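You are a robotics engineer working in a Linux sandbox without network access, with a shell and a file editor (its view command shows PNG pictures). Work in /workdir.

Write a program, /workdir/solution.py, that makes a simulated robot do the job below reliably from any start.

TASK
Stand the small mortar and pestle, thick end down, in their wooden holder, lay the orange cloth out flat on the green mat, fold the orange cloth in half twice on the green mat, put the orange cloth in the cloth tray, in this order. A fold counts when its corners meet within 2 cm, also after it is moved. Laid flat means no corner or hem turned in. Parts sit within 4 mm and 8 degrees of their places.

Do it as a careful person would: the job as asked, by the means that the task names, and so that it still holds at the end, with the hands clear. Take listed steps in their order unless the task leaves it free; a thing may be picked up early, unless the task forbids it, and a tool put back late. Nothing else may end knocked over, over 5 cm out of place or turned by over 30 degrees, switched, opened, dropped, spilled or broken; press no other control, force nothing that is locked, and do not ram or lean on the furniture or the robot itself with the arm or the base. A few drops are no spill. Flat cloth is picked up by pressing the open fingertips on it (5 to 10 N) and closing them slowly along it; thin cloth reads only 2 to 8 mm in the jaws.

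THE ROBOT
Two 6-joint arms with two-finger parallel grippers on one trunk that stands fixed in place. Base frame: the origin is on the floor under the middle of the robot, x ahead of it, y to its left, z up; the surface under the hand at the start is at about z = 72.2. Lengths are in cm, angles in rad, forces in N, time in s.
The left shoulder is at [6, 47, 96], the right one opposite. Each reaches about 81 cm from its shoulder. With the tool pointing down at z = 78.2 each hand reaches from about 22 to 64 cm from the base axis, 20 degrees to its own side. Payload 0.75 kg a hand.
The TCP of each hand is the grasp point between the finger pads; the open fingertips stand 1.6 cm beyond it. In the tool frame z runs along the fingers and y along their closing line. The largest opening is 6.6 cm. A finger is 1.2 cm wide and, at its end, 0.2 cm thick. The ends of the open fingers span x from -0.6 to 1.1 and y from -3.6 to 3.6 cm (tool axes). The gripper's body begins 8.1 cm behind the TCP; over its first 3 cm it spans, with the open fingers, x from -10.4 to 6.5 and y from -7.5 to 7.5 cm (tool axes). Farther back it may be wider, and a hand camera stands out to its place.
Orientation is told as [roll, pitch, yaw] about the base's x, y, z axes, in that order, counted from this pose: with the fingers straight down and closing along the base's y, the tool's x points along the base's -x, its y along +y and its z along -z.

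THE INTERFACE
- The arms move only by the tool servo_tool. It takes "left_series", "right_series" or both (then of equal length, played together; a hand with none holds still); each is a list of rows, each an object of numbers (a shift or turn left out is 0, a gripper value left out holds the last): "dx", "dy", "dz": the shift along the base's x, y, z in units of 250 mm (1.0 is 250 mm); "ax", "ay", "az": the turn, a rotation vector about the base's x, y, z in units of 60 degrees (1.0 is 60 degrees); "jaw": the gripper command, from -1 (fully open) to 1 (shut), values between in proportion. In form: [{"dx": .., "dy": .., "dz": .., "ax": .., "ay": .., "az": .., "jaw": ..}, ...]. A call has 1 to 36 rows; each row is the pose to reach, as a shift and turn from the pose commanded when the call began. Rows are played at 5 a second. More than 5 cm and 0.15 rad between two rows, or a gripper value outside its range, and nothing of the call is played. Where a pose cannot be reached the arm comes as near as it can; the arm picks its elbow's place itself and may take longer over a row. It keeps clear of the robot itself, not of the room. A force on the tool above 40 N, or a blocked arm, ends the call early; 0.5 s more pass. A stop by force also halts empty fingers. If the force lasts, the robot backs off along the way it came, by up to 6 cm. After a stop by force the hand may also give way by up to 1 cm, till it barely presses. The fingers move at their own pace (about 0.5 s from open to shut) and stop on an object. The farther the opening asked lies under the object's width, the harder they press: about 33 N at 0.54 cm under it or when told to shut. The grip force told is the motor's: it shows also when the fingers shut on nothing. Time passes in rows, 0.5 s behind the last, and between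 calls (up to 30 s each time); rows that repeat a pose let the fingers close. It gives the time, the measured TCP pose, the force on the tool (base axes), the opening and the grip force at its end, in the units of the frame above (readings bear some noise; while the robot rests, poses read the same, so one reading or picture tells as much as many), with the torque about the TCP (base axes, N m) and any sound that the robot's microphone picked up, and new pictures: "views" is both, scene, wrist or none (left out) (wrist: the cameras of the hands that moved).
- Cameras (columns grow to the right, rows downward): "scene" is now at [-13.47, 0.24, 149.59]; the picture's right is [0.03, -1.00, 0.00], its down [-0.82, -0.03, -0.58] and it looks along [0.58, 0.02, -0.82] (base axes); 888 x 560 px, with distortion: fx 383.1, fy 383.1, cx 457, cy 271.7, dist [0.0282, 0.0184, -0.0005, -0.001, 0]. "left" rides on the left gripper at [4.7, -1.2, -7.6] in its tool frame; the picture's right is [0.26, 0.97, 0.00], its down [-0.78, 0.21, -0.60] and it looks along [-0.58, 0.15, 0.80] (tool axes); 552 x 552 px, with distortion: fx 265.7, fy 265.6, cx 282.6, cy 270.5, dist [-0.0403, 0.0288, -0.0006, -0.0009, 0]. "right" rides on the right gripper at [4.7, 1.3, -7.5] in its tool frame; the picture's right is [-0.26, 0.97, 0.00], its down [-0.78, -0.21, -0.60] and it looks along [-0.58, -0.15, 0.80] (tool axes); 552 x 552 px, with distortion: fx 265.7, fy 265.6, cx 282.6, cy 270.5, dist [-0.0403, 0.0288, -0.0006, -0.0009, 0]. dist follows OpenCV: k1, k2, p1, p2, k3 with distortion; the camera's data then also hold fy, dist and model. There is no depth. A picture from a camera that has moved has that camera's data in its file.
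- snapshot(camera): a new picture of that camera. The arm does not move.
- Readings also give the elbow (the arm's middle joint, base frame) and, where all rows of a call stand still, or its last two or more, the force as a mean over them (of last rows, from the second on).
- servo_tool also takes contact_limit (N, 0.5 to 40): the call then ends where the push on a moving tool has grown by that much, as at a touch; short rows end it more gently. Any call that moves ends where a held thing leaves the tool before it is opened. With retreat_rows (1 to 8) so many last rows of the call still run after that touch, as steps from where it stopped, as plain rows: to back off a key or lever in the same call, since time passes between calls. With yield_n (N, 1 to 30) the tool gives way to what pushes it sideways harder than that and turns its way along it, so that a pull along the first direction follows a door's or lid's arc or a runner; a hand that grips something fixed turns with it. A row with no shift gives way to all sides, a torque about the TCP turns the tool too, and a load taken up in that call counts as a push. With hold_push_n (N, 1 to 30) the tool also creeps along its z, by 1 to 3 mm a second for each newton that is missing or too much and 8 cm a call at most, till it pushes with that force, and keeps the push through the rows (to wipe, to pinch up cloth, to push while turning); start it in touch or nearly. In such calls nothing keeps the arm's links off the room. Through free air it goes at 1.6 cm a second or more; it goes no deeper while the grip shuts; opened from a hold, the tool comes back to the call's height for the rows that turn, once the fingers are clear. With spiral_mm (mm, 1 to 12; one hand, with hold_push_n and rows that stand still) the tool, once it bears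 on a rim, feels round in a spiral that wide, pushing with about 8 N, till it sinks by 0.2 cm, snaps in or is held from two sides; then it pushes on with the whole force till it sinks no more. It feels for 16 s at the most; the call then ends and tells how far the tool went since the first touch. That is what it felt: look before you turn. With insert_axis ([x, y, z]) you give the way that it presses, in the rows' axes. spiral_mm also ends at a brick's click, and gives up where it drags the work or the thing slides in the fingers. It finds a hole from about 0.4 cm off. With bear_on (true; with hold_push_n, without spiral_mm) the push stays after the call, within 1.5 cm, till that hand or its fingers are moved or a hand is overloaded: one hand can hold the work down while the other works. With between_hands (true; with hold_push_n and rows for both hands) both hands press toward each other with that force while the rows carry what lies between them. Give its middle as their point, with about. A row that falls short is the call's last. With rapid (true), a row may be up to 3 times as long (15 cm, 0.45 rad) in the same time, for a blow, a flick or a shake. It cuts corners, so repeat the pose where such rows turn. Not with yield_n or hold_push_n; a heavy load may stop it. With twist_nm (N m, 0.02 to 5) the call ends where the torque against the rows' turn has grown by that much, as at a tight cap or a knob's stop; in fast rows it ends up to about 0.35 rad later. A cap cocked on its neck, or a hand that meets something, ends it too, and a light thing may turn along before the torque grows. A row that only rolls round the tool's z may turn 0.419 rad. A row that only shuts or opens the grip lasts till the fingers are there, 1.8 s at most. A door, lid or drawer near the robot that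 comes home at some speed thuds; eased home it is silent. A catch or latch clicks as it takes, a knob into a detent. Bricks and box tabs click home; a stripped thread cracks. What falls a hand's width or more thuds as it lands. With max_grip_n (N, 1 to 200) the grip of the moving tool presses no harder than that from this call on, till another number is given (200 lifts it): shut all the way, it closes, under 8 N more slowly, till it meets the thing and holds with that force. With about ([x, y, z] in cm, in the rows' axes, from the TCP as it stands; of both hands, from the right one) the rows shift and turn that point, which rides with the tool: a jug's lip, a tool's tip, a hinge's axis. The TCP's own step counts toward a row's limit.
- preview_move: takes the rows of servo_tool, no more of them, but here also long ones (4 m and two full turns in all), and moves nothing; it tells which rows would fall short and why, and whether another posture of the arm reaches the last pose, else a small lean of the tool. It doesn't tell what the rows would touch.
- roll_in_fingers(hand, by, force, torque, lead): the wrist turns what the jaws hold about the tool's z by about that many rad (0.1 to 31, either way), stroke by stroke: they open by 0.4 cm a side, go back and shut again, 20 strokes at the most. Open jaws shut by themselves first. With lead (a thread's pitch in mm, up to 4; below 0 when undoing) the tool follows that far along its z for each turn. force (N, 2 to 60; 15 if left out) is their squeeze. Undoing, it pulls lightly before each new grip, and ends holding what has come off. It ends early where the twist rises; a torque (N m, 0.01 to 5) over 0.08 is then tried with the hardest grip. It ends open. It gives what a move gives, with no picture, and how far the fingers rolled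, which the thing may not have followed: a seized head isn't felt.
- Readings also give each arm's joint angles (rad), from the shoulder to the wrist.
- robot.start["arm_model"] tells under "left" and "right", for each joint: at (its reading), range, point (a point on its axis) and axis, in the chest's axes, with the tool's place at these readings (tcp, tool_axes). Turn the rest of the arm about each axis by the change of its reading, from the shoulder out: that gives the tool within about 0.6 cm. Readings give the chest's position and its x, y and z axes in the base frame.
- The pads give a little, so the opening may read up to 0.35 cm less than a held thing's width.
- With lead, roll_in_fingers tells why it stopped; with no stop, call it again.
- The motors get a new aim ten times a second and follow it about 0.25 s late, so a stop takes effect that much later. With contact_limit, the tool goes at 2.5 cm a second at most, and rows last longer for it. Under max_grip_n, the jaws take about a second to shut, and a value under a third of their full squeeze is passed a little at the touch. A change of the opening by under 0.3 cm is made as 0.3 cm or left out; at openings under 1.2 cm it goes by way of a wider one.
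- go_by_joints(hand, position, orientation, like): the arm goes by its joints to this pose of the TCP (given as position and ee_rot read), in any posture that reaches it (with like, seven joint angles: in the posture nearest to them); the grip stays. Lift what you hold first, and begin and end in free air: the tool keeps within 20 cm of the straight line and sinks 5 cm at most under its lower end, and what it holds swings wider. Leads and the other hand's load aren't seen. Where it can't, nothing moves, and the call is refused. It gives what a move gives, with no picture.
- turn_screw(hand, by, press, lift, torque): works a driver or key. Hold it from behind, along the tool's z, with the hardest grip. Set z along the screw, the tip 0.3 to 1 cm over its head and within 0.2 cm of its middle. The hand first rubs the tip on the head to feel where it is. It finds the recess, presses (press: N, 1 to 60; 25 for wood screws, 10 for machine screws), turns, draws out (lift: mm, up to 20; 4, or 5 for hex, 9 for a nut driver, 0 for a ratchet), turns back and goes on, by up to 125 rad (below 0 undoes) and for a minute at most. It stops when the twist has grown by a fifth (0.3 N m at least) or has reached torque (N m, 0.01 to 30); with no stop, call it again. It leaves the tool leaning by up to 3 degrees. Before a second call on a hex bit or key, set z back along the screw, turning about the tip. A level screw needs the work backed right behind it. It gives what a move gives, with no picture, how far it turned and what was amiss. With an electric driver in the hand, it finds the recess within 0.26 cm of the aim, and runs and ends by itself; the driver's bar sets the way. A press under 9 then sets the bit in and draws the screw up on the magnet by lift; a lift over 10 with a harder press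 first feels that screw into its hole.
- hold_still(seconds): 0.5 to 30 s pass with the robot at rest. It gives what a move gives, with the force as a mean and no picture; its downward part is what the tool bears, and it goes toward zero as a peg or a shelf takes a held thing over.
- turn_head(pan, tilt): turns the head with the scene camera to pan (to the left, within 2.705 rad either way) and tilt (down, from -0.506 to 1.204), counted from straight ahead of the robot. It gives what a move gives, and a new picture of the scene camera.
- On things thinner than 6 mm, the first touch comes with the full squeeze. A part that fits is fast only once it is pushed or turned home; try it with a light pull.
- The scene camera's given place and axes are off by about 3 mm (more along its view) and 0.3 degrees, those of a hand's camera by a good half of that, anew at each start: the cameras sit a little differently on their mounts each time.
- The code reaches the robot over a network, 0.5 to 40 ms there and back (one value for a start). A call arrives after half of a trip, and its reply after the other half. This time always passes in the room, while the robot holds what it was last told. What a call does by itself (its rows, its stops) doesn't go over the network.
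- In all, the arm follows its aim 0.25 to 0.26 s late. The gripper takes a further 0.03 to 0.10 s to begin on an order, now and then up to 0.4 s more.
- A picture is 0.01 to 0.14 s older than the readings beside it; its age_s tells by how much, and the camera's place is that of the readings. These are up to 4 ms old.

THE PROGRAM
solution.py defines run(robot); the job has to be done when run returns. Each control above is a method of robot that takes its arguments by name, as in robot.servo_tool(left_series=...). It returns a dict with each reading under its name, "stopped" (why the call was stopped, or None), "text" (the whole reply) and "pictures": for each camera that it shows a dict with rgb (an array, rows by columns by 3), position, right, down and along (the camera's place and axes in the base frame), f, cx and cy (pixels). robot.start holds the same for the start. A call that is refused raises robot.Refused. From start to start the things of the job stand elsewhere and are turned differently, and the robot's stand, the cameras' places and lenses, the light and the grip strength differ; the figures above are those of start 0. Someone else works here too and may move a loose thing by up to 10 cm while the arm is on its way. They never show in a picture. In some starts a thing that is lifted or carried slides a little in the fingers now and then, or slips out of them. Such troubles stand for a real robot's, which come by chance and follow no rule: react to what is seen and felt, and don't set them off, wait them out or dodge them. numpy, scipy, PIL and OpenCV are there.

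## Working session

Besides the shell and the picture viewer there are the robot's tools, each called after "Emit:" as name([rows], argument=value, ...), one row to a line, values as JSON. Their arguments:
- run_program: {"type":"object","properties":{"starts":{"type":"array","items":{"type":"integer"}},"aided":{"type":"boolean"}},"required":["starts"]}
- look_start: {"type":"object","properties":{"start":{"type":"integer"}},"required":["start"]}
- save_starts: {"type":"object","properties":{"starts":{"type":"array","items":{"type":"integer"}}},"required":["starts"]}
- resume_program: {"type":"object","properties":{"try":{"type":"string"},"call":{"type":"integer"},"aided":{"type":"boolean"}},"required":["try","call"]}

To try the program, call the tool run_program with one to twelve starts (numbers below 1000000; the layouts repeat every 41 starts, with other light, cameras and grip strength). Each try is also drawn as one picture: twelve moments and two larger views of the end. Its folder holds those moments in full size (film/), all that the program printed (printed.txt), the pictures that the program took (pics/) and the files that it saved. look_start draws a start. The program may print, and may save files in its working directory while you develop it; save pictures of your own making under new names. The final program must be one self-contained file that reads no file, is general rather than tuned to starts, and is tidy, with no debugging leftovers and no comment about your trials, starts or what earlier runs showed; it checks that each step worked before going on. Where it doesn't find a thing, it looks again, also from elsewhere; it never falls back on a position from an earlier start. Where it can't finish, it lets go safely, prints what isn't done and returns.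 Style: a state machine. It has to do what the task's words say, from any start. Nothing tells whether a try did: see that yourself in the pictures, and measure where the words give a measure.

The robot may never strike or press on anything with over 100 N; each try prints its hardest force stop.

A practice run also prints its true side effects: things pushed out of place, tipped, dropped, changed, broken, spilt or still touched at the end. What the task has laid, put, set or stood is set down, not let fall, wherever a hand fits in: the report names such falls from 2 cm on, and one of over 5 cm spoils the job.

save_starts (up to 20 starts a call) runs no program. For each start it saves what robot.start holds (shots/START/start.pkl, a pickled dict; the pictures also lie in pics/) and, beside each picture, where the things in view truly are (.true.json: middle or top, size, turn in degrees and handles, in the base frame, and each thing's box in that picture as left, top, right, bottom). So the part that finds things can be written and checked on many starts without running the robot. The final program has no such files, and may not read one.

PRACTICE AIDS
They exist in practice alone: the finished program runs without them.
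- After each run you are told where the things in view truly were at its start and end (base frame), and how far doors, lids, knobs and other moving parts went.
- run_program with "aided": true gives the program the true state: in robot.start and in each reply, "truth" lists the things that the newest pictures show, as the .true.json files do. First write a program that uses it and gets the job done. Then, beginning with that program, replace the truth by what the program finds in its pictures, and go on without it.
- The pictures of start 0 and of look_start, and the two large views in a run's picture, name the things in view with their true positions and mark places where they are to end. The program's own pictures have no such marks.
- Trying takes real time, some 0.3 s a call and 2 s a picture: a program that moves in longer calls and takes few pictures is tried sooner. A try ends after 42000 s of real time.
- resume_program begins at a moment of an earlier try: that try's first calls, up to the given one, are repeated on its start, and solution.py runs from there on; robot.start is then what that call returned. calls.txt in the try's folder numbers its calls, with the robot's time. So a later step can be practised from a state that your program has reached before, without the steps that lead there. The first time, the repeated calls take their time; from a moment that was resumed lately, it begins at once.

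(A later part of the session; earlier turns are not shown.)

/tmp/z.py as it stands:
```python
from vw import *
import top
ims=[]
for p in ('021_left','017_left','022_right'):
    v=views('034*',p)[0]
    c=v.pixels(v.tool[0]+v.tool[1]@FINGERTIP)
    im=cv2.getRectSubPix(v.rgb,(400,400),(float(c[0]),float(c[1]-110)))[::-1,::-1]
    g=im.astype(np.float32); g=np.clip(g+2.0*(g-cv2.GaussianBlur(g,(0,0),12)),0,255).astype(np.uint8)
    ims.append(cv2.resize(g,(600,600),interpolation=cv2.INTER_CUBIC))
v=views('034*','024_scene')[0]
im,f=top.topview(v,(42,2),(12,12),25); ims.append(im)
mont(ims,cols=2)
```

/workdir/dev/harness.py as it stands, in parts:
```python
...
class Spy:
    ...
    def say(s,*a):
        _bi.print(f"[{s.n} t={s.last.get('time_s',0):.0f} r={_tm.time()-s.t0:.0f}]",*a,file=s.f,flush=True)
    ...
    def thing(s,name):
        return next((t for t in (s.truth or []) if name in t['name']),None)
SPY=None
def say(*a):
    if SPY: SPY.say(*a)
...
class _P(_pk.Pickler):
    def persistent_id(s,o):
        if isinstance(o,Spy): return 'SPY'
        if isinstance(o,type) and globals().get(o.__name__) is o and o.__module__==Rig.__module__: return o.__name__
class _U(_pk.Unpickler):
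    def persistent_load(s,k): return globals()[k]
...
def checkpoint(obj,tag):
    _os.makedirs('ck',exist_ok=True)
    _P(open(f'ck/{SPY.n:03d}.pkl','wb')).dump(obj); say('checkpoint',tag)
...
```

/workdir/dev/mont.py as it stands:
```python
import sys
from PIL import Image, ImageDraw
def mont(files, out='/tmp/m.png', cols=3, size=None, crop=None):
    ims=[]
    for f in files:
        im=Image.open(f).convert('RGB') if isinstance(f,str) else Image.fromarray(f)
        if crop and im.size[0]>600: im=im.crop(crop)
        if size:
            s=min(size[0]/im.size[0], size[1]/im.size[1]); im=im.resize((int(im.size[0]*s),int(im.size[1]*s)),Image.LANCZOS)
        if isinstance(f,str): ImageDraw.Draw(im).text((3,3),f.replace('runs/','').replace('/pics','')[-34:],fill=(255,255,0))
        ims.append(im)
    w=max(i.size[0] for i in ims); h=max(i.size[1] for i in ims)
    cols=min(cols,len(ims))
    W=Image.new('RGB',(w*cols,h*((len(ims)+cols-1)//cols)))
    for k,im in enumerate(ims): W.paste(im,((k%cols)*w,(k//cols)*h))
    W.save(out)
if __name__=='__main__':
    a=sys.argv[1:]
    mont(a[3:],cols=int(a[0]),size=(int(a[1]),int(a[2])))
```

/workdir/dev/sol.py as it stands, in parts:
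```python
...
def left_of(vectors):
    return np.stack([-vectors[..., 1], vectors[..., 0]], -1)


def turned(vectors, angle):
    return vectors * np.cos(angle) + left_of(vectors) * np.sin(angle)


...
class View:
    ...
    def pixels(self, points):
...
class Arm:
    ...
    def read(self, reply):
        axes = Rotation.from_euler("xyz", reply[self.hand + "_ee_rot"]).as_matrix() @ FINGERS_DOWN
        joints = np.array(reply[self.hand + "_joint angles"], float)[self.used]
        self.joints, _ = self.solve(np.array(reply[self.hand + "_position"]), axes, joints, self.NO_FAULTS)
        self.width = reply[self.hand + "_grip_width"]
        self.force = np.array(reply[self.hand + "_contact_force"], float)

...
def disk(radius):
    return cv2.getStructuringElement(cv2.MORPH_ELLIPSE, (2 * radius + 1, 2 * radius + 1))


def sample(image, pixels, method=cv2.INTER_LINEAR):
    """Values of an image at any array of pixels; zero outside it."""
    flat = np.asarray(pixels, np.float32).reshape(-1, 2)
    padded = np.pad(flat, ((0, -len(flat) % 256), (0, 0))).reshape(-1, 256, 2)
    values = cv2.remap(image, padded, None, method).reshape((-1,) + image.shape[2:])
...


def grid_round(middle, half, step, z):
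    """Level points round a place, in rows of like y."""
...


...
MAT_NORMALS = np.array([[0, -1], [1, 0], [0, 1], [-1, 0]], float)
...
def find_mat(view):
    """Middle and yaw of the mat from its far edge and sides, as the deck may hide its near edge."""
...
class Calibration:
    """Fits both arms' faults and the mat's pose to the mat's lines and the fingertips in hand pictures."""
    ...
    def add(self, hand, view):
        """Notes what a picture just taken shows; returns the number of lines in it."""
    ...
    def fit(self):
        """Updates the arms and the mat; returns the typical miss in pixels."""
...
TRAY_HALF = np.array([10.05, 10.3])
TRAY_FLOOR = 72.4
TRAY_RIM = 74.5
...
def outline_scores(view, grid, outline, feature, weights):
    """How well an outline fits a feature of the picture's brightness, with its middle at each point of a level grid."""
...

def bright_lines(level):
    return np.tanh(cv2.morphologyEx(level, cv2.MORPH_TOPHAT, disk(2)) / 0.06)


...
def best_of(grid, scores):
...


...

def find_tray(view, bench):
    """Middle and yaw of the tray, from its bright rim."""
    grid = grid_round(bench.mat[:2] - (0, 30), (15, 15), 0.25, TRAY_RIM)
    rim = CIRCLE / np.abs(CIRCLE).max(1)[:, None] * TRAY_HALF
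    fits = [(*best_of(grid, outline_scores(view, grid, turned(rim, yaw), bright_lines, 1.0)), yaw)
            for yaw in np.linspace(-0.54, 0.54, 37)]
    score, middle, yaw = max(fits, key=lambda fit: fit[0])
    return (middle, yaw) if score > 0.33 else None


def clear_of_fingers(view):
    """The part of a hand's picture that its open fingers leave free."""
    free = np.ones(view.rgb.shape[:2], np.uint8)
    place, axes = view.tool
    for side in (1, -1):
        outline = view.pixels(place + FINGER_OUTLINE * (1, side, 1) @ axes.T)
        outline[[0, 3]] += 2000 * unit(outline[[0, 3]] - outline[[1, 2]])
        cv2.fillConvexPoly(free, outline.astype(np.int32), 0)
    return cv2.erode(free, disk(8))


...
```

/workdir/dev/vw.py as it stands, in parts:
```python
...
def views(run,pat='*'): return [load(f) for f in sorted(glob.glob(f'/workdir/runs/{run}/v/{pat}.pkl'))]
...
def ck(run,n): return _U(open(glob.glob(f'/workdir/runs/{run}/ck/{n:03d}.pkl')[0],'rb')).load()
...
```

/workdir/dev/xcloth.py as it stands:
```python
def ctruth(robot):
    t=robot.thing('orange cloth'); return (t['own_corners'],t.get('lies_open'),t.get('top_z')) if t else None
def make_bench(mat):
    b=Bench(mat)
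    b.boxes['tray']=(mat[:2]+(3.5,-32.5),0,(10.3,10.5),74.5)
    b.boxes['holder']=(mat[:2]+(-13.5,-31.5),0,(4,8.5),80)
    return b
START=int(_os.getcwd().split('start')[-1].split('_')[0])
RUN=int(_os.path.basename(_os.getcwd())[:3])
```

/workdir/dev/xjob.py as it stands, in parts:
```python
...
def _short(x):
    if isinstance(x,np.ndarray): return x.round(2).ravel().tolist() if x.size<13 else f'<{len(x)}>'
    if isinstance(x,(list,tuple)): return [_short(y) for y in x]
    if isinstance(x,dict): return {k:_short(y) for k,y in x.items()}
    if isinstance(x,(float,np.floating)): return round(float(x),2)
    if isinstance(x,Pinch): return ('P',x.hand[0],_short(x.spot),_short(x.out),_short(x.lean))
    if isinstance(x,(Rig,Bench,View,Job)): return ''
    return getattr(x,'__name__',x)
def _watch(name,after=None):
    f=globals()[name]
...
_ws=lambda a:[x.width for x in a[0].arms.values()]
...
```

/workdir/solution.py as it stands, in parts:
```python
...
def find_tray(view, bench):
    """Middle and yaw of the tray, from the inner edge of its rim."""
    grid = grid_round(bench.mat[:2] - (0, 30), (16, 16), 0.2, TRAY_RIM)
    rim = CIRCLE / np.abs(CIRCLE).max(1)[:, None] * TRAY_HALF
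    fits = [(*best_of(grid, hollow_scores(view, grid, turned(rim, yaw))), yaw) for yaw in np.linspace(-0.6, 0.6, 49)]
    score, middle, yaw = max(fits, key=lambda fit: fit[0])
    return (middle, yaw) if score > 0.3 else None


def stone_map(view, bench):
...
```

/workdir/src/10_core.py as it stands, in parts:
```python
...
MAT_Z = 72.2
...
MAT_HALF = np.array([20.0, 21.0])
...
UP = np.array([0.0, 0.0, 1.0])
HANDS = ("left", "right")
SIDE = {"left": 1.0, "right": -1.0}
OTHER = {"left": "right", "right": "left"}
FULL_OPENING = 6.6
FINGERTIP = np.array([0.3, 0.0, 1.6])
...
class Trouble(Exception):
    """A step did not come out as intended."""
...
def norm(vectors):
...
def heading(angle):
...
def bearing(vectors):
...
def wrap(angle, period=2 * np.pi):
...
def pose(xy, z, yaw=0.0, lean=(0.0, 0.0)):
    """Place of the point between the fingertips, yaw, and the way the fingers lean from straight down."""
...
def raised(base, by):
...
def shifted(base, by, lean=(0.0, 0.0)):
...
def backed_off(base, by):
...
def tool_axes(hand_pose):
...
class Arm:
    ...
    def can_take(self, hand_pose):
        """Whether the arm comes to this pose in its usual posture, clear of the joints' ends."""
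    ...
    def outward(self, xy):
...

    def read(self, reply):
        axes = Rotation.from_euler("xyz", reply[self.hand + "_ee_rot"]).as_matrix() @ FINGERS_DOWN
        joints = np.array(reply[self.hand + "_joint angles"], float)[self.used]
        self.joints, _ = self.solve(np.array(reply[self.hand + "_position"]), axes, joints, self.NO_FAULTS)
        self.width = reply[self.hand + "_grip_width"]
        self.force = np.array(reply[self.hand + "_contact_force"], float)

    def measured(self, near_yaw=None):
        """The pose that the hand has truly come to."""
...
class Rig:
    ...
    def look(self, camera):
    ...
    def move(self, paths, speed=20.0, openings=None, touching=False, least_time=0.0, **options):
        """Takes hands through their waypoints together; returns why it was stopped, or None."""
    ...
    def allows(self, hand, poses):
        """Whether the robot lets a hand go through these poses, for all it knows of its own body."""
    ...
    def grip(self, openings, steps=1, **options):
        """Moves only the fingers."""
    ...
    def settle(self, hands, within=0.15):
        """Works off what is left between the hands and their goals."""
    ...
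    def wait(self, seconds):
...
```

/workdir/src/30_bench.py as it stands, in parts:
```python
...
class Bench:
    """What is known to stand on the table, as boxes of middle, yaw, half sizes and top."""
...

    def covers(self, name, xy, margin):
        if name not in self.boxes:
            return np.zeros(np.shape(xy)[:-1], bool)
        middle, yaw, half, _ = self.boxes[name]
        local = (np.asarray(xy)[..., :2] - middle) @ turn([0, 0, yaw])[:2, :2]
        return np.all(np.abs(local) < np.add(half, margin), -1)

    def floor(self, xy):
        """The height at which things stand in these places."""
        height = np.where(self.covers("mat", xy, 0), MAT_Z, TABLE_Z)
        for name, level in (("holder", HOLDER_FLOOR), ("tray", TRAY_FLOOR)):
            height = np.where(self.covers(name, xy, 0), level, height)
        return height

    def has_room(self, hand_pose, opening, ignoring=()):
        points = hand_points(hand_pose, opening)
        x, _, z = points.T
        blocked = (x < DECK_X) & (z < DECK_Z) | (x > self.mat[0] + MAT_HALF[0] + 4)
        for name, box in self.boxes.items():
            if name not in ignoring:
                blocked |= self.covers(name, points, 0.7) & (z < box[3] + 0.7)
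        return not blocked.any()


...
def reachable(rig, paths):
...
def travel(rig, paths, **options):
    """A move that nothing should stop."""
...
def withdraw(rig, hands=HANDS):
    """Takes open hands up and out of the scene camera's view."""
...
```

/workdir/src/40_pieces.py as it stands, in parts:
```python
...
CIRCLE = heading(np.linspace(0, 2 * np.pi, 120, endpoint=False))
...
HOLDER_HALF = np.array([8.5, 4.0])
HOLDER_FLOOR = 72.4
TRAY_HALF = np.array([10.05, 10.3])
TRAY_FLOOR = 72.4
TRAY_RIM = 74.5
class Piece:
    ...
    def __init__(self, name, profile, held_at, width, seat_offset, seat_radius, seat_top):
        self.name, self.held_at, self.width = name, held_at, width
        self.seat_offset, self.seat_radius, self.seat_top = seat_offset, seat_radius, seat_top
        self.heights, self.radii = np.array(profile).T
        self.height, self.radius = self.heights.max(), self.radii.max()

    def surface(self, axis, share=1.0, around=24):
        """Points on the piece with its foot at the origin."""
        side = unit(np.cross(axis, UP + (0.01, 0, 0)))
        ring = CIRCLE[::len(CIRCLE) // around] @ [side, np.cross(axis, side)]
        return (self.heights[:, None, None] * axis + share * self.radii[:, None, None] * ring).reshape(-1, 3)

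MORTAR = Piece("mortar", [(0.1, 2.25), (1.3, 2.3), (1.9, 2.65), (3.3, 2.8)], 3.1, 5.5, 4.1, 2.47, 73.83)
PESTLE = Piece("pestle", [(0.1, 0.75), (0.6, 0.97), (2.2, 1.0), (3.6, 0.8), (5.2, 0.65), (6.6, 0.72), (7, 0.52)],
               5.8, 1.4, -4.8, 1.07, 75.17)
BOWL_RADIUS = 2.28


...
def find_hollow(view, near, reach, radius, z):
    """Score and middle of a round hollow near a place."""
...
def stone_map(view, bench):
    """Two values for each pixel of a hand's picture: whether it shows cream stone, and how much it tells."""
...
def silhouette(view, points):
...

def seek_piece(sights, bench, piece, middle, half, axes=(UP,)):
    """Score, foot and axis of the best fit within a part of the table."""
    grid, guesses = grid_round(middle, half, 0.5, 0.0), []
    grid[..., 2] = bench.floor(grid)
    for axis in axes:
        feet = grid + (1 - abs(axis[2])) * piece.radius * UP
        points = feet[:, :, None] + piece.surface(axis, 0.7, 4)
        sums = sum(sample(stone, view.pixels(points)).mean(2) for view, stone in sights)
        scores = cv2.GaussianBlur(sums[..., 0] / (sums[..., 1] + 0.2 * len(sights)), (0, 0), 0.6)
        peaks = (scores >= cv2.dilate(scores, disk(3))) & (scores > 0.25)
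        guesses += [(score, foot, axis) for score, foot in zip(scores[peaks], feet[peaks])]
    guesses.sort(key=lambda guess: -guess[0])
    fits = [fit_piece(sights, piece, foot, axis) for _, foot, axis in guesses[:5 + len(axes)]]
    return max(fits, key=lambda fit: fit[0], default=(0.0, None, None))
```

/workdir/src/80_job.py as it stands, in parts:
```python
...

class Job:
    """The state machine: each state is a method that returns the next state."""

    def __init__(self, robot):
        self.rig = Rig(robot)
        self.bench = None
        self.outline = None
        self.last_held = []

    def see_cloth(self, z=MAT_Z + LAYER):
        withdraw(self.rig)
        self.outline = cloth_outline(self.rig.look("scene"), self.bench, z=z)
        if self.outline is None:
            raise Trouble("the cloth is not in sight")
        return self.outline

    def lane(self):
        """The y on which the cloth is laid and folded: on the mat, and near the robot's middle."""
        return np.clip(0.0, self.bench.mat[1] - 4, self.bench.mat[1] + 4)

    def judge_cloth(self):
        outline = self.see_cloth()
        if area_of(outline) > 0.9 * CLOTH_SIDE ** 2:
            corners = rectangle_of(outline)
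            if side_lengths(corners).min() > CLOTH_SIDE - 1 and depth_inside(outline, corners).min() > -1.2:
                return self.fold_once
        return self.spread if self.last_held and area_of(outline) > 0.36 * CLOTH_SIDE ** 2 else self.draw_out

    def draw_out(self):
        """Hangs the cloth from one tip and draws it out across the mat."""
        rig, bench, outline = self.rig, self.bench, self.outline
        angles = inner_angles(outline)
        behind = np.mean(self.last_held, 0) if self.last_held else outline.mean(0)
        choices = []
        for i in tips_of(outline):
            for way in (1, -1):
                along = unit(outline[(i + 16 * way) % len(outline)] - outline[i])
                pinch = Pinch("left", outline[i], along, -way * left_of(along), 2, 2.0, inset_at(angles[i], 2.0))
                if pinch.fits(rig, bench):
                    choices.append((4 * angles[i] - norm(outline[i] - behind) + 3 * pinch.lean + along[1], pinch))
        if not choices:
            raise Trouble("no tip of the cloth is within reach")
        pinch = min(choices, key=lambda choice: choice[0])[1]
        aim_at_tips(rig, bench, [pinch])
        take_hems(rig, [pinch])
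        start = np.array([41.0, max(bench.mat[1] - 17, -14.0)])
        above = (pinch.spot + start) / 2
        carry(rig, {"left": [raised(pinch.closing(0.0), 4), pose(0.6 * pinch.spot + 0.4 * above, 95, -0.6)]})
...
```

View /tmp/m.png

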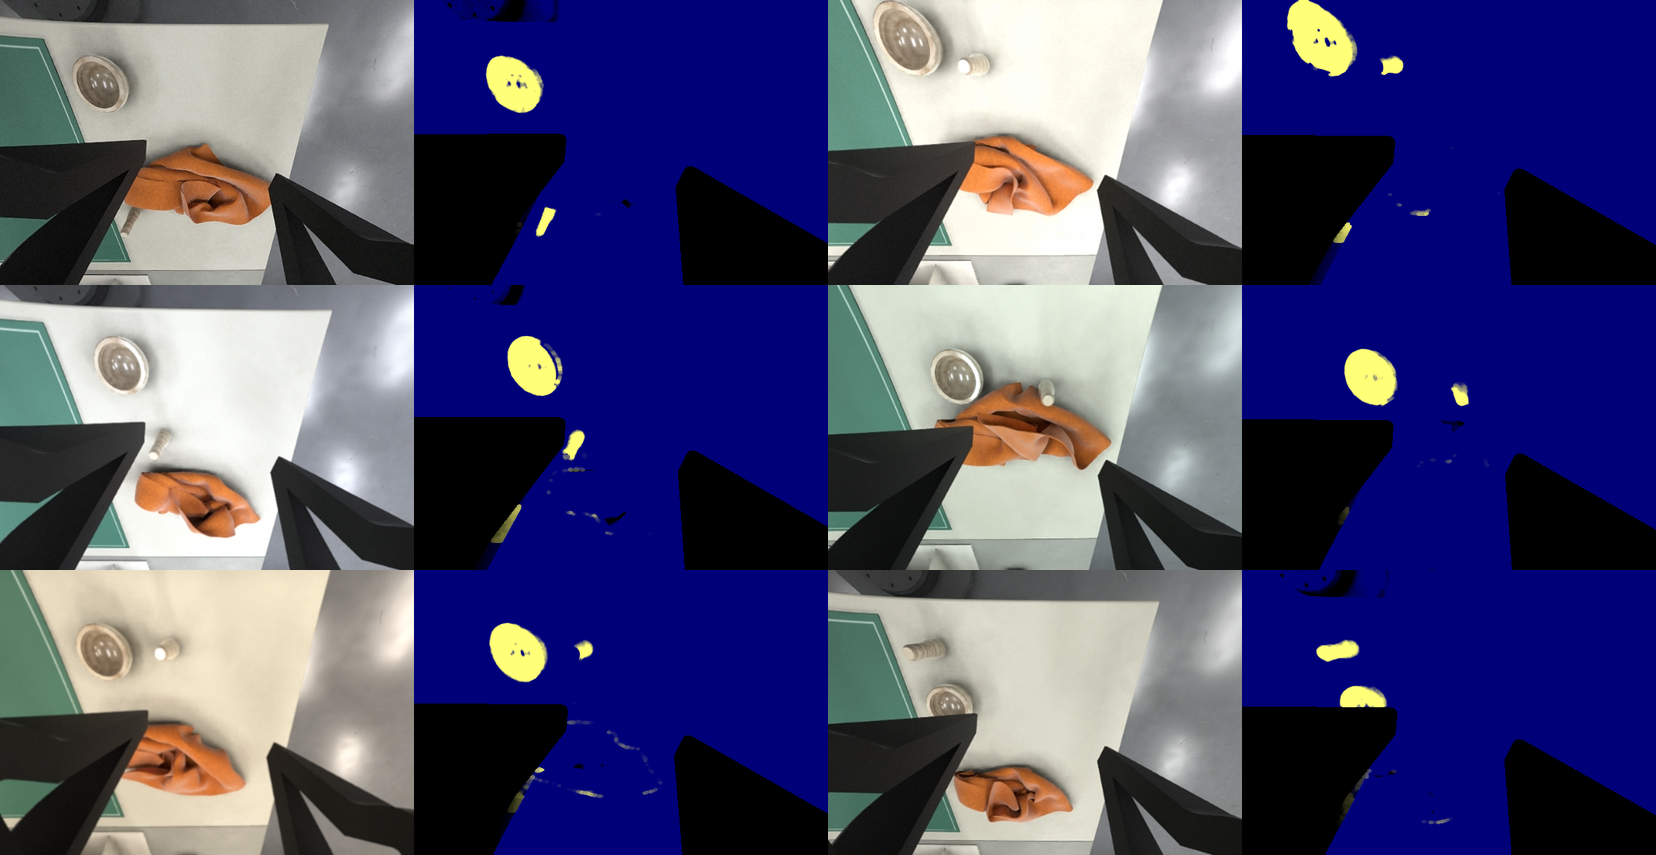

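```bash
cd /workdir/dev; cat > z3.py <<'E'
from vw import *
ims=[]
for d in sorted(glob.glob('/workdir/runs/051_*')):
    r=d.split('/')[-1]; job,_=ck(r,28); b=job.bench
    for v in views(r,'029*')+views(r,'0[34]?_right'):
        g=grid_round(b.mat[:2]+(3.5,-32.5),(16,16),0.125,TRAY_RIM)
        ims.append(np.ascontiguousarray(sample(v.rgb,v.pixels(g)).transpose(1,0,2)[::-1,::-1]))
mont(ims[:30],cols=5)
E
python3 z3.py
```

```text
(no output)
```

View /tmp/m.png

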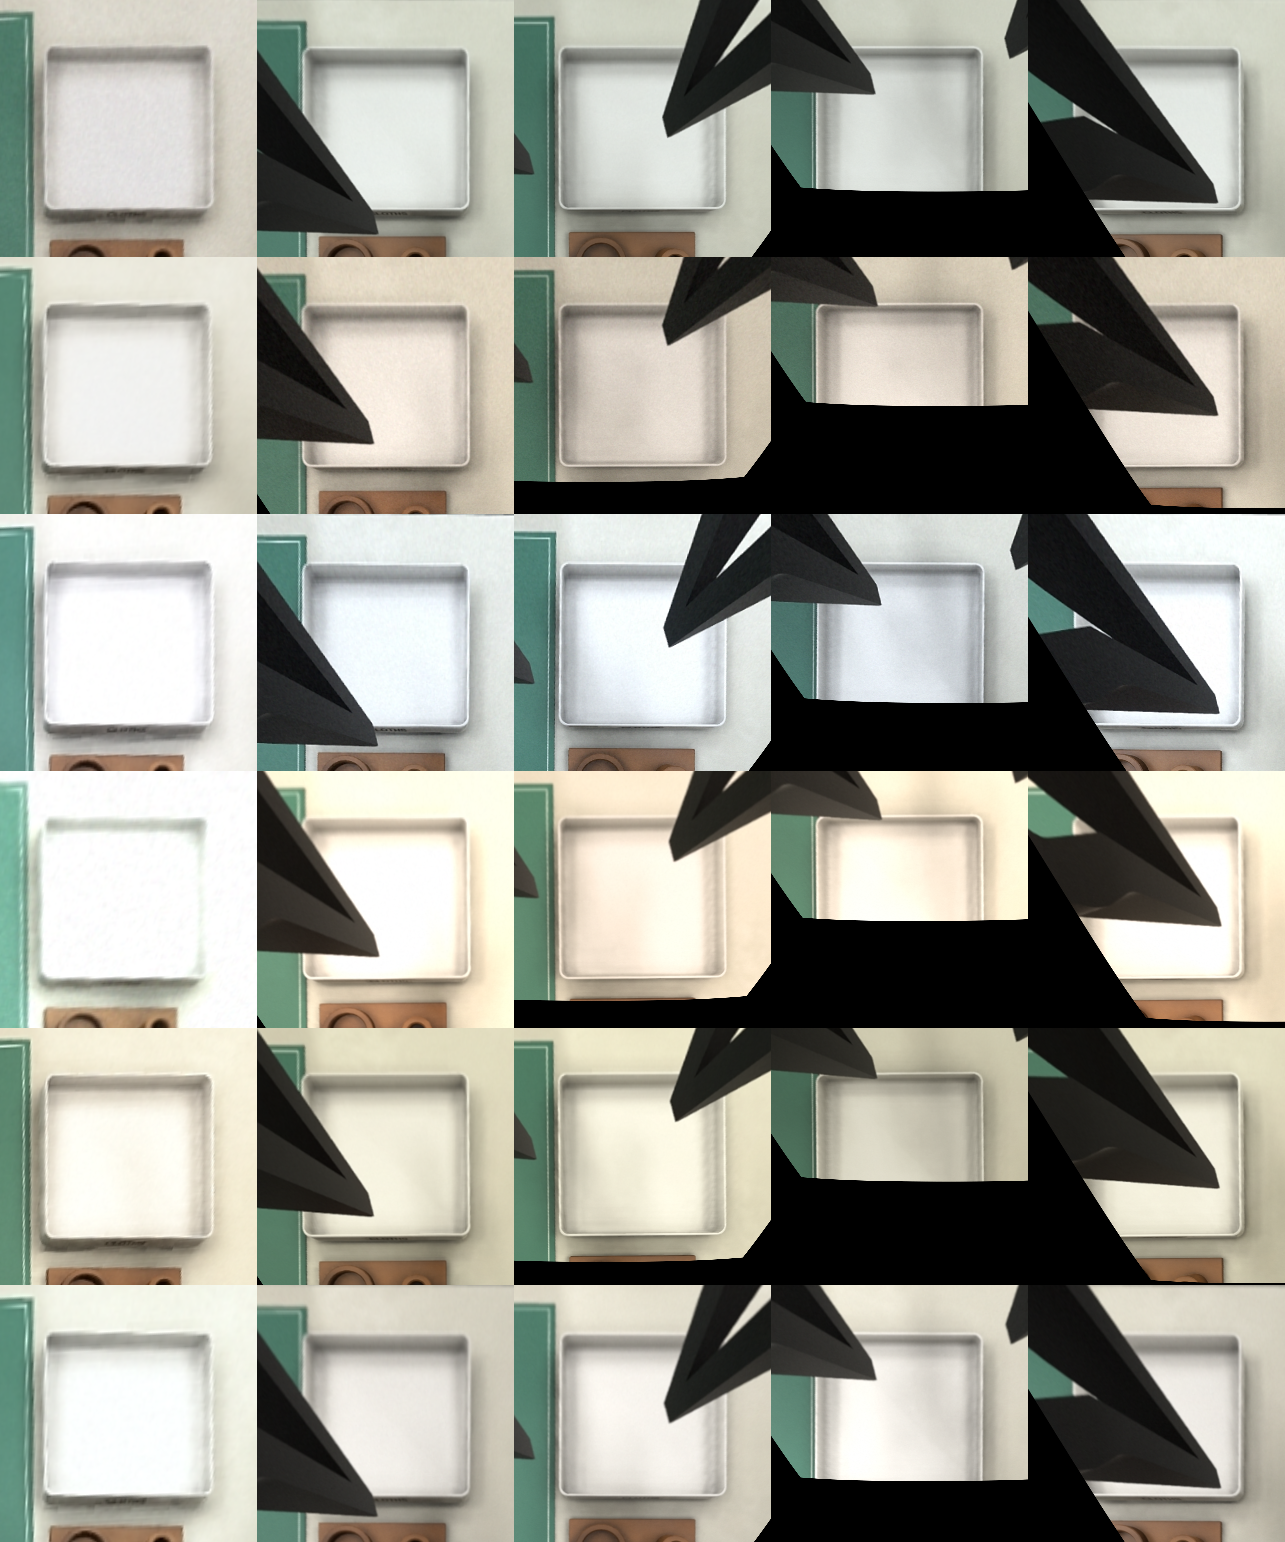

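```bash
cd /workdir; python3 - <<'E'
import re
p='src/40_pieces.py'; s=open(p).read()
s=s.replace('''def bright_lines(level):
    return np.tanh(cv2.morphologyEx(level, cv2.MORPH_TOPHAT, disk(2)) / 0.06)
''','''def dark_bands(level):
    return np.tanh(cv2.morphologyEx(level, cv2.MORPH_BLACKHAT, disk(6)) / 0.15)
''')
a=s.index('def find_tray'); b=s.index('def clear_of_fingers')
s=s[:a]+'''def find_tray(view, bench):
    """Middle and yaw of the tray, from the shade on its four walls."""
    grid = grid_round(bench.mat[:2] - (0, 30), (15, 15), 0.25, (TRAY_RIM + TRAY_FLOOR) / 2)
    walls = (MAT_NORMALS[:, None] + np.linspace(-0.9, 0.9, 30)[:, None] * left_of(MAT_NORMALS)[:, None]) * TRAY_HALF
    fits = []
    for yaw in np.linspace(-0.56, 0.56, 29):
        sides = [outline_scores(view, grid, turned(0.97 * wall, yaw), dark_bands, 1.0) for wall in walls]
        fits.append((*best_of(grid, np.abs(np.prod(sides, 0)) ** 0.25), yaw))
    score, middle, yaw = max(fits, key=lambda fit: fit[0])
    SC.append(round(float(score),2))
    return (middle, yaw) if score > 0.33 else None
SC=[]

'''+s[b:]
s=s.replace('''        cv2.fillConvexPoly(free''','''        outline[[0, 3]] += 0.2 * (outline[[0, 3]] - outline[[3, 0]])
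        cv2.fillConvexPoly(free''')
open(p,'w').write(s)
E
cat src/*.py > dev/sol.py; cd dev; echo "print(np.reshape(sol.SC,(-1,5)))" >> z.py; python3 z.py
```

```text
051_start10 ['0.85/0.10', '0.78/0.11', '0.73/0.18', '0.79/0.20'] 0.2
    [[0.18, -0.2, 1.58], [0.12, 0.05, 1.57], None, None, None] 0.5
    [[-0.25, -0.25, -0.04], [-0.25, -1.0, 0.0], [-0.5, 0.0, 0.0], None, [-0.5, -1.5, -0.04]] 3.3
051_start12 ['0.72/0.06', '0.56/0.06', '0.35/6.54', '0.32/0.82'] 0.2
    [[0.38, 0.05, 1.54], [0.12, -0.08, 1.57], None, None, [18.33, 1.82, -0.69]] 0.4
    [[-0.25, -0.25, -0.04], [-0.5, -1.0, 0.0], [-0.75, 0.0, 0.0], None, [-0.5, -2.25, 0.0]] 3.4
051_start18 ['0.78/0.33', '0.79/0.35', '0.80/0.35', '0.80/0.37'] 0.2
    [[0.0, -0.2, 1.57], [-0.14, 0.17, 1.6], None, None, None] 0.4
    [[-0.25, -0.25, -0.04], [-1.0, -1.0, 0.04], [-1.0, 0.0, 0.0], None, [-0.75, -1.0, -0.04]] 3.5
051_start2 ['0.90/0.21', '0.86/0.19', '0.67/0.35', '0.65/0.33'] 0.3
    [[0.64, 0.3, 1.54], [0.38, -0.2, 1.57], None, None, None] 0.4
    [[0.25, 1.0, 0.0], [-0.25, 0.0, 0.0], [-0.5, 0.0, 0.0], None, [0.0, -10.75, 0.04]] 3.3
051_start5 ['0.88/0.21', '0.80/0.16', '0.39/6.58', '0.50/0.38'] 0.2
    [[0.19, -0.2, 1.56], [0.31, -0.2, 1.58], None, None, None] 0.4
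    [[-0.25, 0.75, 0.0], [-0.5, -1.0, 0.0], [-0.5, 0.0, 0.0], None, [-0.5, -1.25, 0.0]] 3.4
051_start9 ['0.49/0.24', '0.84/0.29', '0.69/0.26', '0.53/0.26'] 0.2
    [[0.0, -0.08, 1.57], [0.0, 0.05, 1.57], [0.18, 0.05, 1.58], None, None] 0.4
    [[-0.25, -0.25, -0.04], [-0.75, -1.0, 0.04], [-0.75, -0.25, 0.0], None, [-0.75, -1.25, -0.08]] 3.4
[[0.48 0.63 0.74 0.25 0.51]
 [0.42 0.74 0.66 0.23 0.47]
 [0.4  0.63 0.73 0.24 0.59]
 [0.41 0.66 0.62 0.23 0.41]
 [0.57 0.72 0.71 0.25 0.47]
 [0.37 0.64 0.7  0.25 0.52]]
```

```bash
cd /workdir; grep -E "servo_tool|hold_still" runs/051_start5/calls.txt | head -8 | cut -c1-300; head -12 runs/051_start5/trace.txt | cut -c1-200; cat runs/051_start5/log.txt | cut -c1-220; grep -h -i "TEXT\|Refused" runs/05*/log.txt runs/017*/log.txt | cut -c1-260 | sort | uniq | head
```

```text
2 4.2 s servo_tool
4 7.7 s servo_tool
5 8.7 s hold_still
8 12.8 s servo_tool
9 13.8 s hold_still
12 17.6 s servo_tool
13 18.6 s hold_still
16 21.3 s servo_tool
1 turn_head 1.2 
2 servo_tool 4.2 | l [28.22, 43.74, 99.67] F[7.1, -1.9, 0.7] w6.59 | r [28.0, -43.72, 99.62] F[7.1, 1.3, 2.7] w6.59 
3 snapshot None scene
4 servo_tool 7.7 | l [28.43, -1.19, 101.25] F[-6.9, 14.6, -5.3] w6.59 | r [30.22, -33.44, 100.58] F[-5.5, -4.3, -3.4] w6.59 
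5 hold_still 8.7 
6 snapshot None left
7 snapshot None right
8 servo_tool 12.8 | l [39.81, 2.23, 99.4] F[-11.8, 14.4, -5.5] w6.59 | r [43.71, -35.08, 89.58] F[-7.7, -2.0, 0.3] w6.59 
9 hold_still 13.8 
10 snapshot None left
11 snapshot None right
12 servo_tool 17.6 | l [30.24, -2.82, 88.59] F[2.1, -3.9, -1.4] w6.59 | r [28.23, -33.52, 88.69] F[6.4, 3.8, -1.2] w6.59 
[3 t=4 r=5] mat [36.88 -6.89  0.  ]
[7 t=9 r=9] [('left', 3, array([ 0.19,  0.12, -0.36, -0.  , -0.  ,  0.01])), ('right', 2, array([-0.01, -0.18, -0.01, -0.01, -0.  ,  0.  ]))]
[11 t=14 r=14] [('left', 2, array([-0.06, -0.19, -0.2 ,  0.  , -0.02,  0.  ])), ('right', 3, array([-0.17,  0.09, -0.05,  0.01, -0.02,  0.  ]))]
[15 t=19 r=19] [('left', 3, array([ 0.13,  0.3 , -1.01,  0.01, -0.  ,  0.02])), ('right', 2, array([ 0.33, -0.06,  0.08,  0.  ,  0.  , -0.01]))]
[19 t=22 r=23] [('left', 2, array([-0.04, -0.15, -0.33, -0.  , -0.01,  0.  ])), ('right', 3, array([ 0.13, -0.01, -0.24,  0.  , -0.  , -0.02]))]
[23 t=27 r=28] [('left', 3, array([-0.1 ,  0.01, -0.19,  0.  , -0.01, -0.  ])), ('right', 3, array([-0.08,  0.29, -0.23,  0.  , -0.01, -0.  ]))]
[27 t=32 r=33] [('left', 1, array([ 0.08,  0.34,  0.03, -0.  ,  0.  ,  0.01])), ('right', 2, array([ 0.26, -0.1 , -0.38, -0.  ,  0.  , -0.02]))]
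[27 t=32 r=34] fit 0.2448638341597081 [37.08 -6.66  0.01] 0.771404261
[27 t=32 r=34] left [ 0.32  0.47  0.24 -2.59 -0.57  0.5 ] [ 0.04 -0.02  0.23  0.   -0.01  0.02  0.06  0.15 -0.02 -0.31 -0.    0.   -0.  ]
[27 t=32 r=34] right [ 0.15 -0.02 -0.32  0.69 -2.19  2.52] [-0.06 -0.   -0.05  0.    0.    0.01  0.06  0.01  0.05  0.27  0.    0.    0.  ]
[28 t=36 r=37] checkpoint cal
[41 t=44 r=47] end
[36 t=44 r=43] TEXT right hand out of reach, approached as far as the arm can: row 15 (row 15: the arm would meet the robot's body; short by 0.4 cm and 0.0 rad)
[5 t=154 r=15] TEXT right hand out of reach, approached as far as the arm can: row 7 (row 7: the arm can't take that pose from this posture; short by 0.5 cm and 0.0 rad)
```

```bash
cd /workdir; python3 - <<'E'
p='src/40_pieces.py'; s=open(p).read()
s=s.replace('''    SC.append(round(float(score),2))
    return (middle, yaw) if score > 0.33 else None
SC=[]
''','''    return (middle, yaw) if score > 0.3 else None

''')
s=s.replace('''BOWL_RADIUS = 2.28
''','''PIECES = (MORTAR, PESTLE)
LYING = list(np.column_stack([CIRCLE[::10], np.zeros(12)]))
''')
s=s.replace('''def seek_piece(sights, bench, piece, middle, half, axes=(UP,)):
    """Score, foot and axis of the best fit within a part of the table."""
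    grid, guesses = grid_round(middle, half, 0.5, 0.0), []''','''def seek_piece(sights, bench, piece, near, axes):
    """Score, foot and axis of the best fit round a place."""
    grid, guesses = grid_round(near, (13, 18), 0.5, 0.0), []''')
s=s.rstrip('\n')+'''


def spot_pieces(views, bench, near):
    """Foot and axis of each piece that hand pictures show round a place."""
    sights, found = [(view, stone_map(view, bench)) for view in views], {}
    for piece, stances in ((MORTAR, [[UP]]), (PESTLE, [[UP], LYING])):
        score, foot, axis = max((seek_piece(sights, bench, piece, near, axes) for axes in stances), key=lambda fit: fit[0])
        if score > 0.42:
            found[piece] = foot, axis
            for view, stone in sights:
                cv2.fillConvexPoly(stone, silhouette(view, foot + piece.surface(axis, 1.1)).astype(np.int32), 0)
    return found


'''
open(p,'w').write(s)

p='src/10_core.py'; s=open(p).read()
s=s.replace('''    def read(self, reply):''','''    def sighting(self, hand_pose, point):
        """The pose, shifted on its level till the camera sees a point in the fingers' direction."""
        axes = tool_axes(hand_pose)
        sight = point - hand_pose[:3] - axes @ (self.mount[0] - FINGERTIP)
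        return shifted(hand_pose, (sight - axes[:, 2] * sight[2] / axes[2, 2])[:2])

    def read(self, reply):''')
open(p,'w').write(s)

p='src/30_bench.py'; s=open(p).read()
a=s.index('    def covers('); b=s.index('    def floor(')
s=s[:a]+'''    def gap(self, name, xy):
        """How far places lie outside a thing's box."""
        if name not in self.boxes:
            return np.full(np.shape(xy)[:-1], np.inf)
        middle, yaw, half, _ = self.boxes[name]
        return (np.abs(turned(np.asarray(xy)[..., :2] - middle, -yaw)) - half).max(-1)

    def covers(self, name, xy, margin):
        return self.gap(name, xy) < margin

'''+s[b:]
s=s.replace('''    def has_room(self, hand_pose, opening, ignoring=()):''','''    def seat(self, piece):
        """Where the foot of a piece stands in the holder."""
        middle, yaw = self.boxes["holder"][:2]
        return np.r_[middle + piece.seat_offset * heading(yaw), HOLDER_FLOOR]

    def skyline(self, places, margin):
        """Heights along a way that clear everything near it, with one rise and one fall."""
        tops = np.max([self.covers(name, places, margin) * box[3] for name, box in self.boxes.items()], 0, initial=MAT_Z)
        return np.minimum(np.maximum.accumulate(tops), np.maximum.accumulate(tops[::-1])[::-1])

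    def has_room(self, hand_pose, opening, ignoring=("cloth",)):''')
s=s.replace('''| (x > self.mat[0] + MAT_HALF[0] + 4)
''','''| (x > self.mat[0] + MAT_HALF[0] + 4)
        blocked |= (z < MAT_Z + 1.5) & (norm(points - hand_pose[:3]) > 7)
''')
open(p,'w').write(s)
E
cat > src/45_stand.py <<'E'
# ---------------------------------------------------------------- handling the stone pieces

LOOKOUT_Z = 87.0
RELAY = np.array([28.0, 0.0, MAT_Z])
CANTS = (0.0, -0.15, -0.3, 0.2, 0.4, -0.5, 0.6, -0.77, -0.95, 0.97, 1.15)


def views_round(rig, xy):
    """Pictures of a place from either side of it."""
    hand = "left" if xy[1] > 4 else "right"
    withdraw(rig, [OTHER[hand]])
    lookouts = [pose(xy + (1.5, aside), LOOKOUT_Z, -0.26 * SIDE[hand]) for aside in (-6, 6)]
    views = []
    for lookout in sorted(lookouts, key=lambda each: norm(each - rig.arms[hand].goal)):
        now = rig.arms[hand].goal
        travel(rig, {hand: [raised(now, max(0, LOOKOUT_Z - 3 - now[2])), lookout]}, openings={hand: FULL_OPENING})
        views.append(rig.look(hand))
    return views


def best_hold(rig, bench, hand, piece, foot, axis, cant):
    """The pose with the most room in which the fingers hold a piece at an angle to its axis, or None."""
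    usual = -0.26 * SIDE[hand]
    if axis[2] > 0.9:
        reach, ways = 1.3, [(usual + turn_by, cant) for turn_by in np.linspace(-1.8, 1.8, 19)]
    else:
        reach, ways = 0.5, [(usual + wrap(bearing(-way * axis) - usual), cant + way * np.pi / 2) for way in (1, -1)]
    middle = foot + piece.held_at * axis

    def crowding(way):
        fingers = middle[:2] + np.outer((1, -1), left_of(heading(way[0]))) * piece.opening / 2
        gap = min(bench.gap(name, fingers).min() for name in ("cloth", "mortar", "pestle") if name != piece.name)
        return abs(way[0] - usual) - min(gap, 3.0)

    for yaw, pitch in sorted(ways, key=crowding):
        hold = backed_off(pose(middle, middle[2], yaw, pitch * heading(yaw)), -reach)
        if (abs(pitch) < 1.2 and bench.has_room(hold, piece.opening, ("cloth", "holder", "tray", piece.name))
                and all(rig.arms[hand].can_take(raised(hold, by)) for by in (0, 6))):
            return hold
    return None


def plan_transfer(rig, bench, hand, piece, source, target):
    """The hand's poses for picking a piece up and for putting it down, or None."""
    for cant in CANTS:
        ends = [best_hold(rig, bench, hand, piece, *place, cant) for place in (source, target)]
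        if all(end is not None for end in ends) and rig.allows(hand, [raised(end, by) for end in ends for by in (6, 0, 6)]):
            return ends
    return None


def pick_up(rig, hand, piece, hold):
    """Grips a piece; returns how far the hand is off its planned hold, in the tool's axes."""
    arm = rig.arms[hand]
    over = backed_off(hold, 4.0)
    travel(rig, {hand: [raised(over, max(0, LOOKOUT_Z - 3 - over[2])), over]}, openings={hand: piece.opening})
    rig.settle([hand])
    if rig.move({hand: hold}, speed=5):
        raise Trouble(f"the fingers did not get round the {piece.name}")
    rig.settle([hand])
    off = (arm.measured() - hold)[:3] @ tool_axes(hold) * (1, 0, 1)
    rig.grip({hand: max(piece.width - 1.0, 0)}, steps=6)
    rig.grip({hand: 0.0})
    if abs(arm.width - piece.width) > 0.75:
        raise Trouble(f"the {piece.name} is not in the fingers")
    return off


def convey(rig, bench, hand, piece, end, hanging):
    """Carries a piece that hangs so far under the fingertips to above a pose, as low as things allow."""
    arm = rig.arms[hand]
    for _ in range(3):
        path = np.linspace(arm.goal, end, int(norm((end - arm.goal)[:2]) / 2.5) + 2)
        path[:, 2] = bench.skyline(path, 6.5) + hanging + 1.5
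        path[-1, 2] = max(path[-1, 2], end[2])
        stopped = rig.move(reachable(rig, {hand: path}), speed=14)
        if arm.width < piece.width - 0.9:
            raise Trouble(f"the {piece.name} slipped out of the fingers")
        if not stopped:
            return
    raise Trouble(stopped)


def lower(rig, hand, hold):
    """Lowers a held piece till it touches; returns how far the hand stayed above the pose."""
    arm, left = rig.arms[hand], np.inf
    for _ in range(4):
        stopped = rig.move({hand: raised(hold, -0.15)}, speed=2.5, touching=True, contact_limit=7)
        before, left = left, arm.measured()[2] - hold[2]
        if not stopped or left < 0.25 or before - left < 0.2:
            break
    return left


def let_go(rig, hand, opening):
    rig.grip({hand: min(rig.arms[hand].width + 0.4, opening)})
    rig.grip({hand: opening}, steps=3)
    travel(rig, {hand: backed_off(rig.arms[hand].goal, 4.5)}, speed=6)


E
python3 - <<'E'
p='/workdir/src/40_pieces.py'; s=open(p).read()
s=s.replace('''        self.height, self.radius = self.heights.max(), self.radii.max()
''','''        self.height, self.radius = self.heights.max(), self.radii.max()
        self.opening = min(width + 2.6, FULL_OPENING)

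    def box(self, foot, axis):
        reach = axis[:2] * self.height / 2
        return foot[:2] + reach, bearing(axis), (norm(reach) + self.radius, self.radius), (foot + self.surface(axis))[:, 2].max()
''')
open(p,'w').write(s)
p='/workdir/src/80_job.py'; s=open(p).read()
s=s.replace('''        self.last_held = []

    def see_cloth''','''        self.last_held = []
        self.places = {}
        self.unseated = list(PIECES)

    def set_up(self):
        """Finds the mat and calibrates both arms on it."""
        rig = self.rig
        withdraw(rig)
        for pan, tilt in ((0.05, 0.85), (0.15, 0.95), (-0.05, 0.75)):
            rig.robot.turn_head(pan=pan, tilt=tilt)
            mat = find_mat(rig.look("scene"))
            if mat is not None:
                break
        else:
            raise Trouble("the mat is not in sight")
        calibration = Calibration(rig, mat)
        for hands in (HANDS, HANDS[::-1]):
            for stations in CALIBRATION_STATIONS:
                goals = {}
                for hand, (x, y, z, yaw, lean) in zip(hands, stations):
                    xy = x, mat[1] / 2 + y * SIDE[hand]
                    goals[hand] = pose(xy, z, yaw * SIDE[hand], lean * rig.arms[hand].outward(xy))
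                travel(rig, goals)
                rig.wait(0.5)
                for hand in HANDS:
                    calibration.add(hand, rig.look(hand))
        if calibration.fit() > 1.0:
            raise Trouble("the hands' pictures of the mat do not agree")
        self.bench = Bench(calibration.mat)
        return self.survey

    def find_fixture(self, name, finder, half, top):
        """Looks for the holder or the tray with the head, and failing that with the right hand."""
        withdraw(self.rig)
        found = finder(self.rig.look("scene"), self.bench)
        for ahead in (-10, 0, 8):
            if found is None:
                travel(self.rig, {"right": pose(self.bench.mat[:2] + (ahead, -30), 96, 0.26)})
                found = finder(self.rig.look("right"), self.bench)
        if found is None:
            raise Trouble(f"the {name} is not in sight")
        self.bench.boxes[name] = (*found, half, top)

    def survey(self):
        """Notes where the holder, the tray and the cloth are."""
        self.find_fixture("holder", find_holder, HOLDER_HALF, HOLDER_TOP)
        self.find_fixture("tray", find_tray, TRAY_HALF, TRAY_RIM)
        middle, size, angle = cv2.minAreaRect(self.see_cloth().astype(np.float32))
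        self.bench.boxes["cloth"] = (middle, np.radians(angle), np.divide(size, 2), HEAP_TOP)
        return self.find_piece

    def note(self, piece, foot, axis):
        self.places[piece] = foot, axis
        self.bench.boxes[piece.name] = piece.box(foot, axis)

    def locate(self, piece):
        """Looks for a piece where it was last, then all over the table, till it has been seen from close by."""
        last = [self.bench.boxes[piece.name][0]] if piece in self.places else []
        for xy in last + list(self.bench.mat[:2] + SEARCH_STATIONS):
            for _ in range(3):
                found = spot_pieces(views_round(self.rig, xy), self.bench, xy)
                for each, place in found.items():
                    self.note(each, *place)
                if piece not in found:
                    break
                looked_at, xy = xy, self.bench.boxes[piece.name][0]
                if norm(xy - looked_at) < 3.5:
                    return found[piece]
        raise Trouble(f"the {piece.name} is not in sight")

    def find_piece(self):
        """Finds the next piece and decides what it needs."""
        if not self.unseated:
            return self.judge_cloth
        piece = self.unseated[0]
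        for other in self.unseated[1:]:
            if other not in self.places:
                self.locate(other)
        foot, axis = self.locate(piece)
        if axis[2] > 0.9 and norm(foot - self.bench.seat(piece)) < 0.55:
            self.unseated.remove(piece)
            return self.find_piece
        return self.move_piece

    def move_piece(self):
        """Stands the piece in its seat, or first on the mat where the hand that reaches the holder can take it."""
        rig, bench, piece = self.rig, self.bench, self.unseated[0]
        source = self.places[piece]
        relay = max((RELAY + (ahead, 0, 0) for ahead in (0, 7, -4)),
                    key=lambda spot: min(6, *(bench.gap(other.name, spot) for other in PIECES if other is not piece)))
        hands = sorted(HANDS, key=lambda hand: -SIDE[hand] * source[0][1])
        choices = [("right", bench.seat(piece), UP)] * int(source[0][1] < 8) + [(hands[0], relay, UP)]
        choices += [(hands[0], relay + piece.radius * UP, axis) for axis in LYING[7:10]]
        for hand, foot, axis in choices:
            ends = plan_transfer(rig, bench, hand, piece, source, (foot, axis))
            if ends:
                break
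        else:
            raise Trouble(f"no hand can take the {piece.name} where it is")
        pick, put = ends
        withdraw(rig, [OTHER[hand]])
        put[:3] += tool_axes(put) @ pick_up(rig, hand, piece, pick)
        del bench.boxes[piece.name]
        try:
            hanging = put[2] - bench.floor(foot)
            if bench.covers("holder", foot, 0):
                put = self.aim_at_seat(piece, put, hanging)
            convey(rig, bench, hand, piece, put, hanging)
            rig.settle([hand])
            lower(rig, hand, put)
        finally:
            self.note(piece, foot + np.r_[(rig.arms[hand].measured() - ends[1])[:2], 0], axis)
        let_go(rig, hand, piece.opening)
        return self.find_piece

    def aim_at_seat(self, piece, put, hanging):
        """Looks past the held piece at its seat; returns the pose that puts it there."""
        rig, bench = self.rig, self.bench
        seat = bench.seat(piece)
        over = raised(put, HOLDER_TOP - HOLDER_FLOOR + 2)
        convey(rig, bench, "right", piece, rig.arms["right"].sighting(over, np.r_[seat[:2], piece.seat_top]), hanging)
        score, seen = find_hollow(rig.look("right"), seat, 1.6, piece.seat_radius, piece.seat_top)
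        if score < 0.3:
            raise Trouble("the holder is not where it was")
        middle, *rest = bench.boxes["holder"]
        bench.boxes["holder"] = (middle + seen - seat[:2], *rest)
        return shifted(put, seen - seat[:2])

    def see_cloth''')
s=s.replace('''class Job:''','''CALIBRATION_STATIONS = (((28, 2, 100, 0.1, 0.0), (30, 30, 99, -0.7, 0.0)),
                        ((40, 6, 98, -1.7, 0.0), (44, 32, 88, -1.9, 0.0)),
                        ((30, 0, 88, -0.2, 0.3), (28, 30, 87, -0.6, 0.25)))
SEARCH_STATIONS = np.array([(x, y) for y in (37, 12, -12, -37) for x in (-13, -1, 10)], float)
HEAP_TOP = 80.0


class Job:''')
open(p,'w').write(s)
p='/workdir/src/40_pieces.py'; s=open(p).read()
s=s.replace("HOLDER_FLOOR = 72.4\n","HOLDER_FLOOR = 72.4\nHOLDER_TOP = 75.4\n")
open(p,'w').write(s)
p='/workdir/dev/harness.py'; s=open(p).read()
s=s.replace("        if isinstance(o,Spy): return 'SPY'\n","        if isinstance(o,Spy): return 'SPY'\n        if isinstance(o,Piece): return o.name.upper()\n")
open(p,'w').write(s)
p='/workdir/dev/xjob.py'; s=open(p).read()
s=s.replace("    if isinstance(x,dict): return {k:","    if isinstance(x,Piece): return x.name\n    if isinstance(x,dict): return {_short(k):")
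open(p,'w').write(s)
E
cat > dev/xpiece.py <<'E'
def ptruth(a=None):
    out=[]
    for n in ('cream mortar','cream pestle','wooden mortar'):
        t=SPY.thing(n); out.append(t and (t['centre'],t['tilt']))
    return out
_st=lambda a:(_short([(x.measured()-x.goal)[:3] for x in a[0].arms.values()]),_ws(a))
_watch('spot_pieces',ptruth); _watch('seek_piece'); _watch('plan_transfer'); _watch('pick_up',_ws); _watch('convey',_st); _watch('lower',_st); _watch('find_hollow',ptruth); _watch('find_holder',ptruth); _watch('find_tray')
E
sed -i "s/    if isinstance(x,(list,tuple)): return \[_short(y) for y in x\]/    if isinstance(x,(list,tuple)): return [_short(y) for y in x] if len(x)<9 else '..'/" dev/xjob.py
cat > dev/e21.py <<'E'
def main(robot):
    job=Job(robot); state=job.set_up; n=0
    for k in range(30):
        checkpoint((job,state.__name__),state.__name__)
        if state.__name__=='judge_cloth': break
        try: state=state()
        except Trouble as e:
            say('TROUBLE',e); n+=1
            if n>3: break
            for h,a in job.rig.arms.items():
                if a.goal[2]<85: let_go(job.rig,h,FULL_OPENING)
            state=job.survey
    withdraw(job.rig)
E
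dev/build.sh dev/xcloth.py dev/xjob.py dev/xpiece.py dev/e21.py
```

```text
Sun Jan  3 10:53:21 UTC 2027
```

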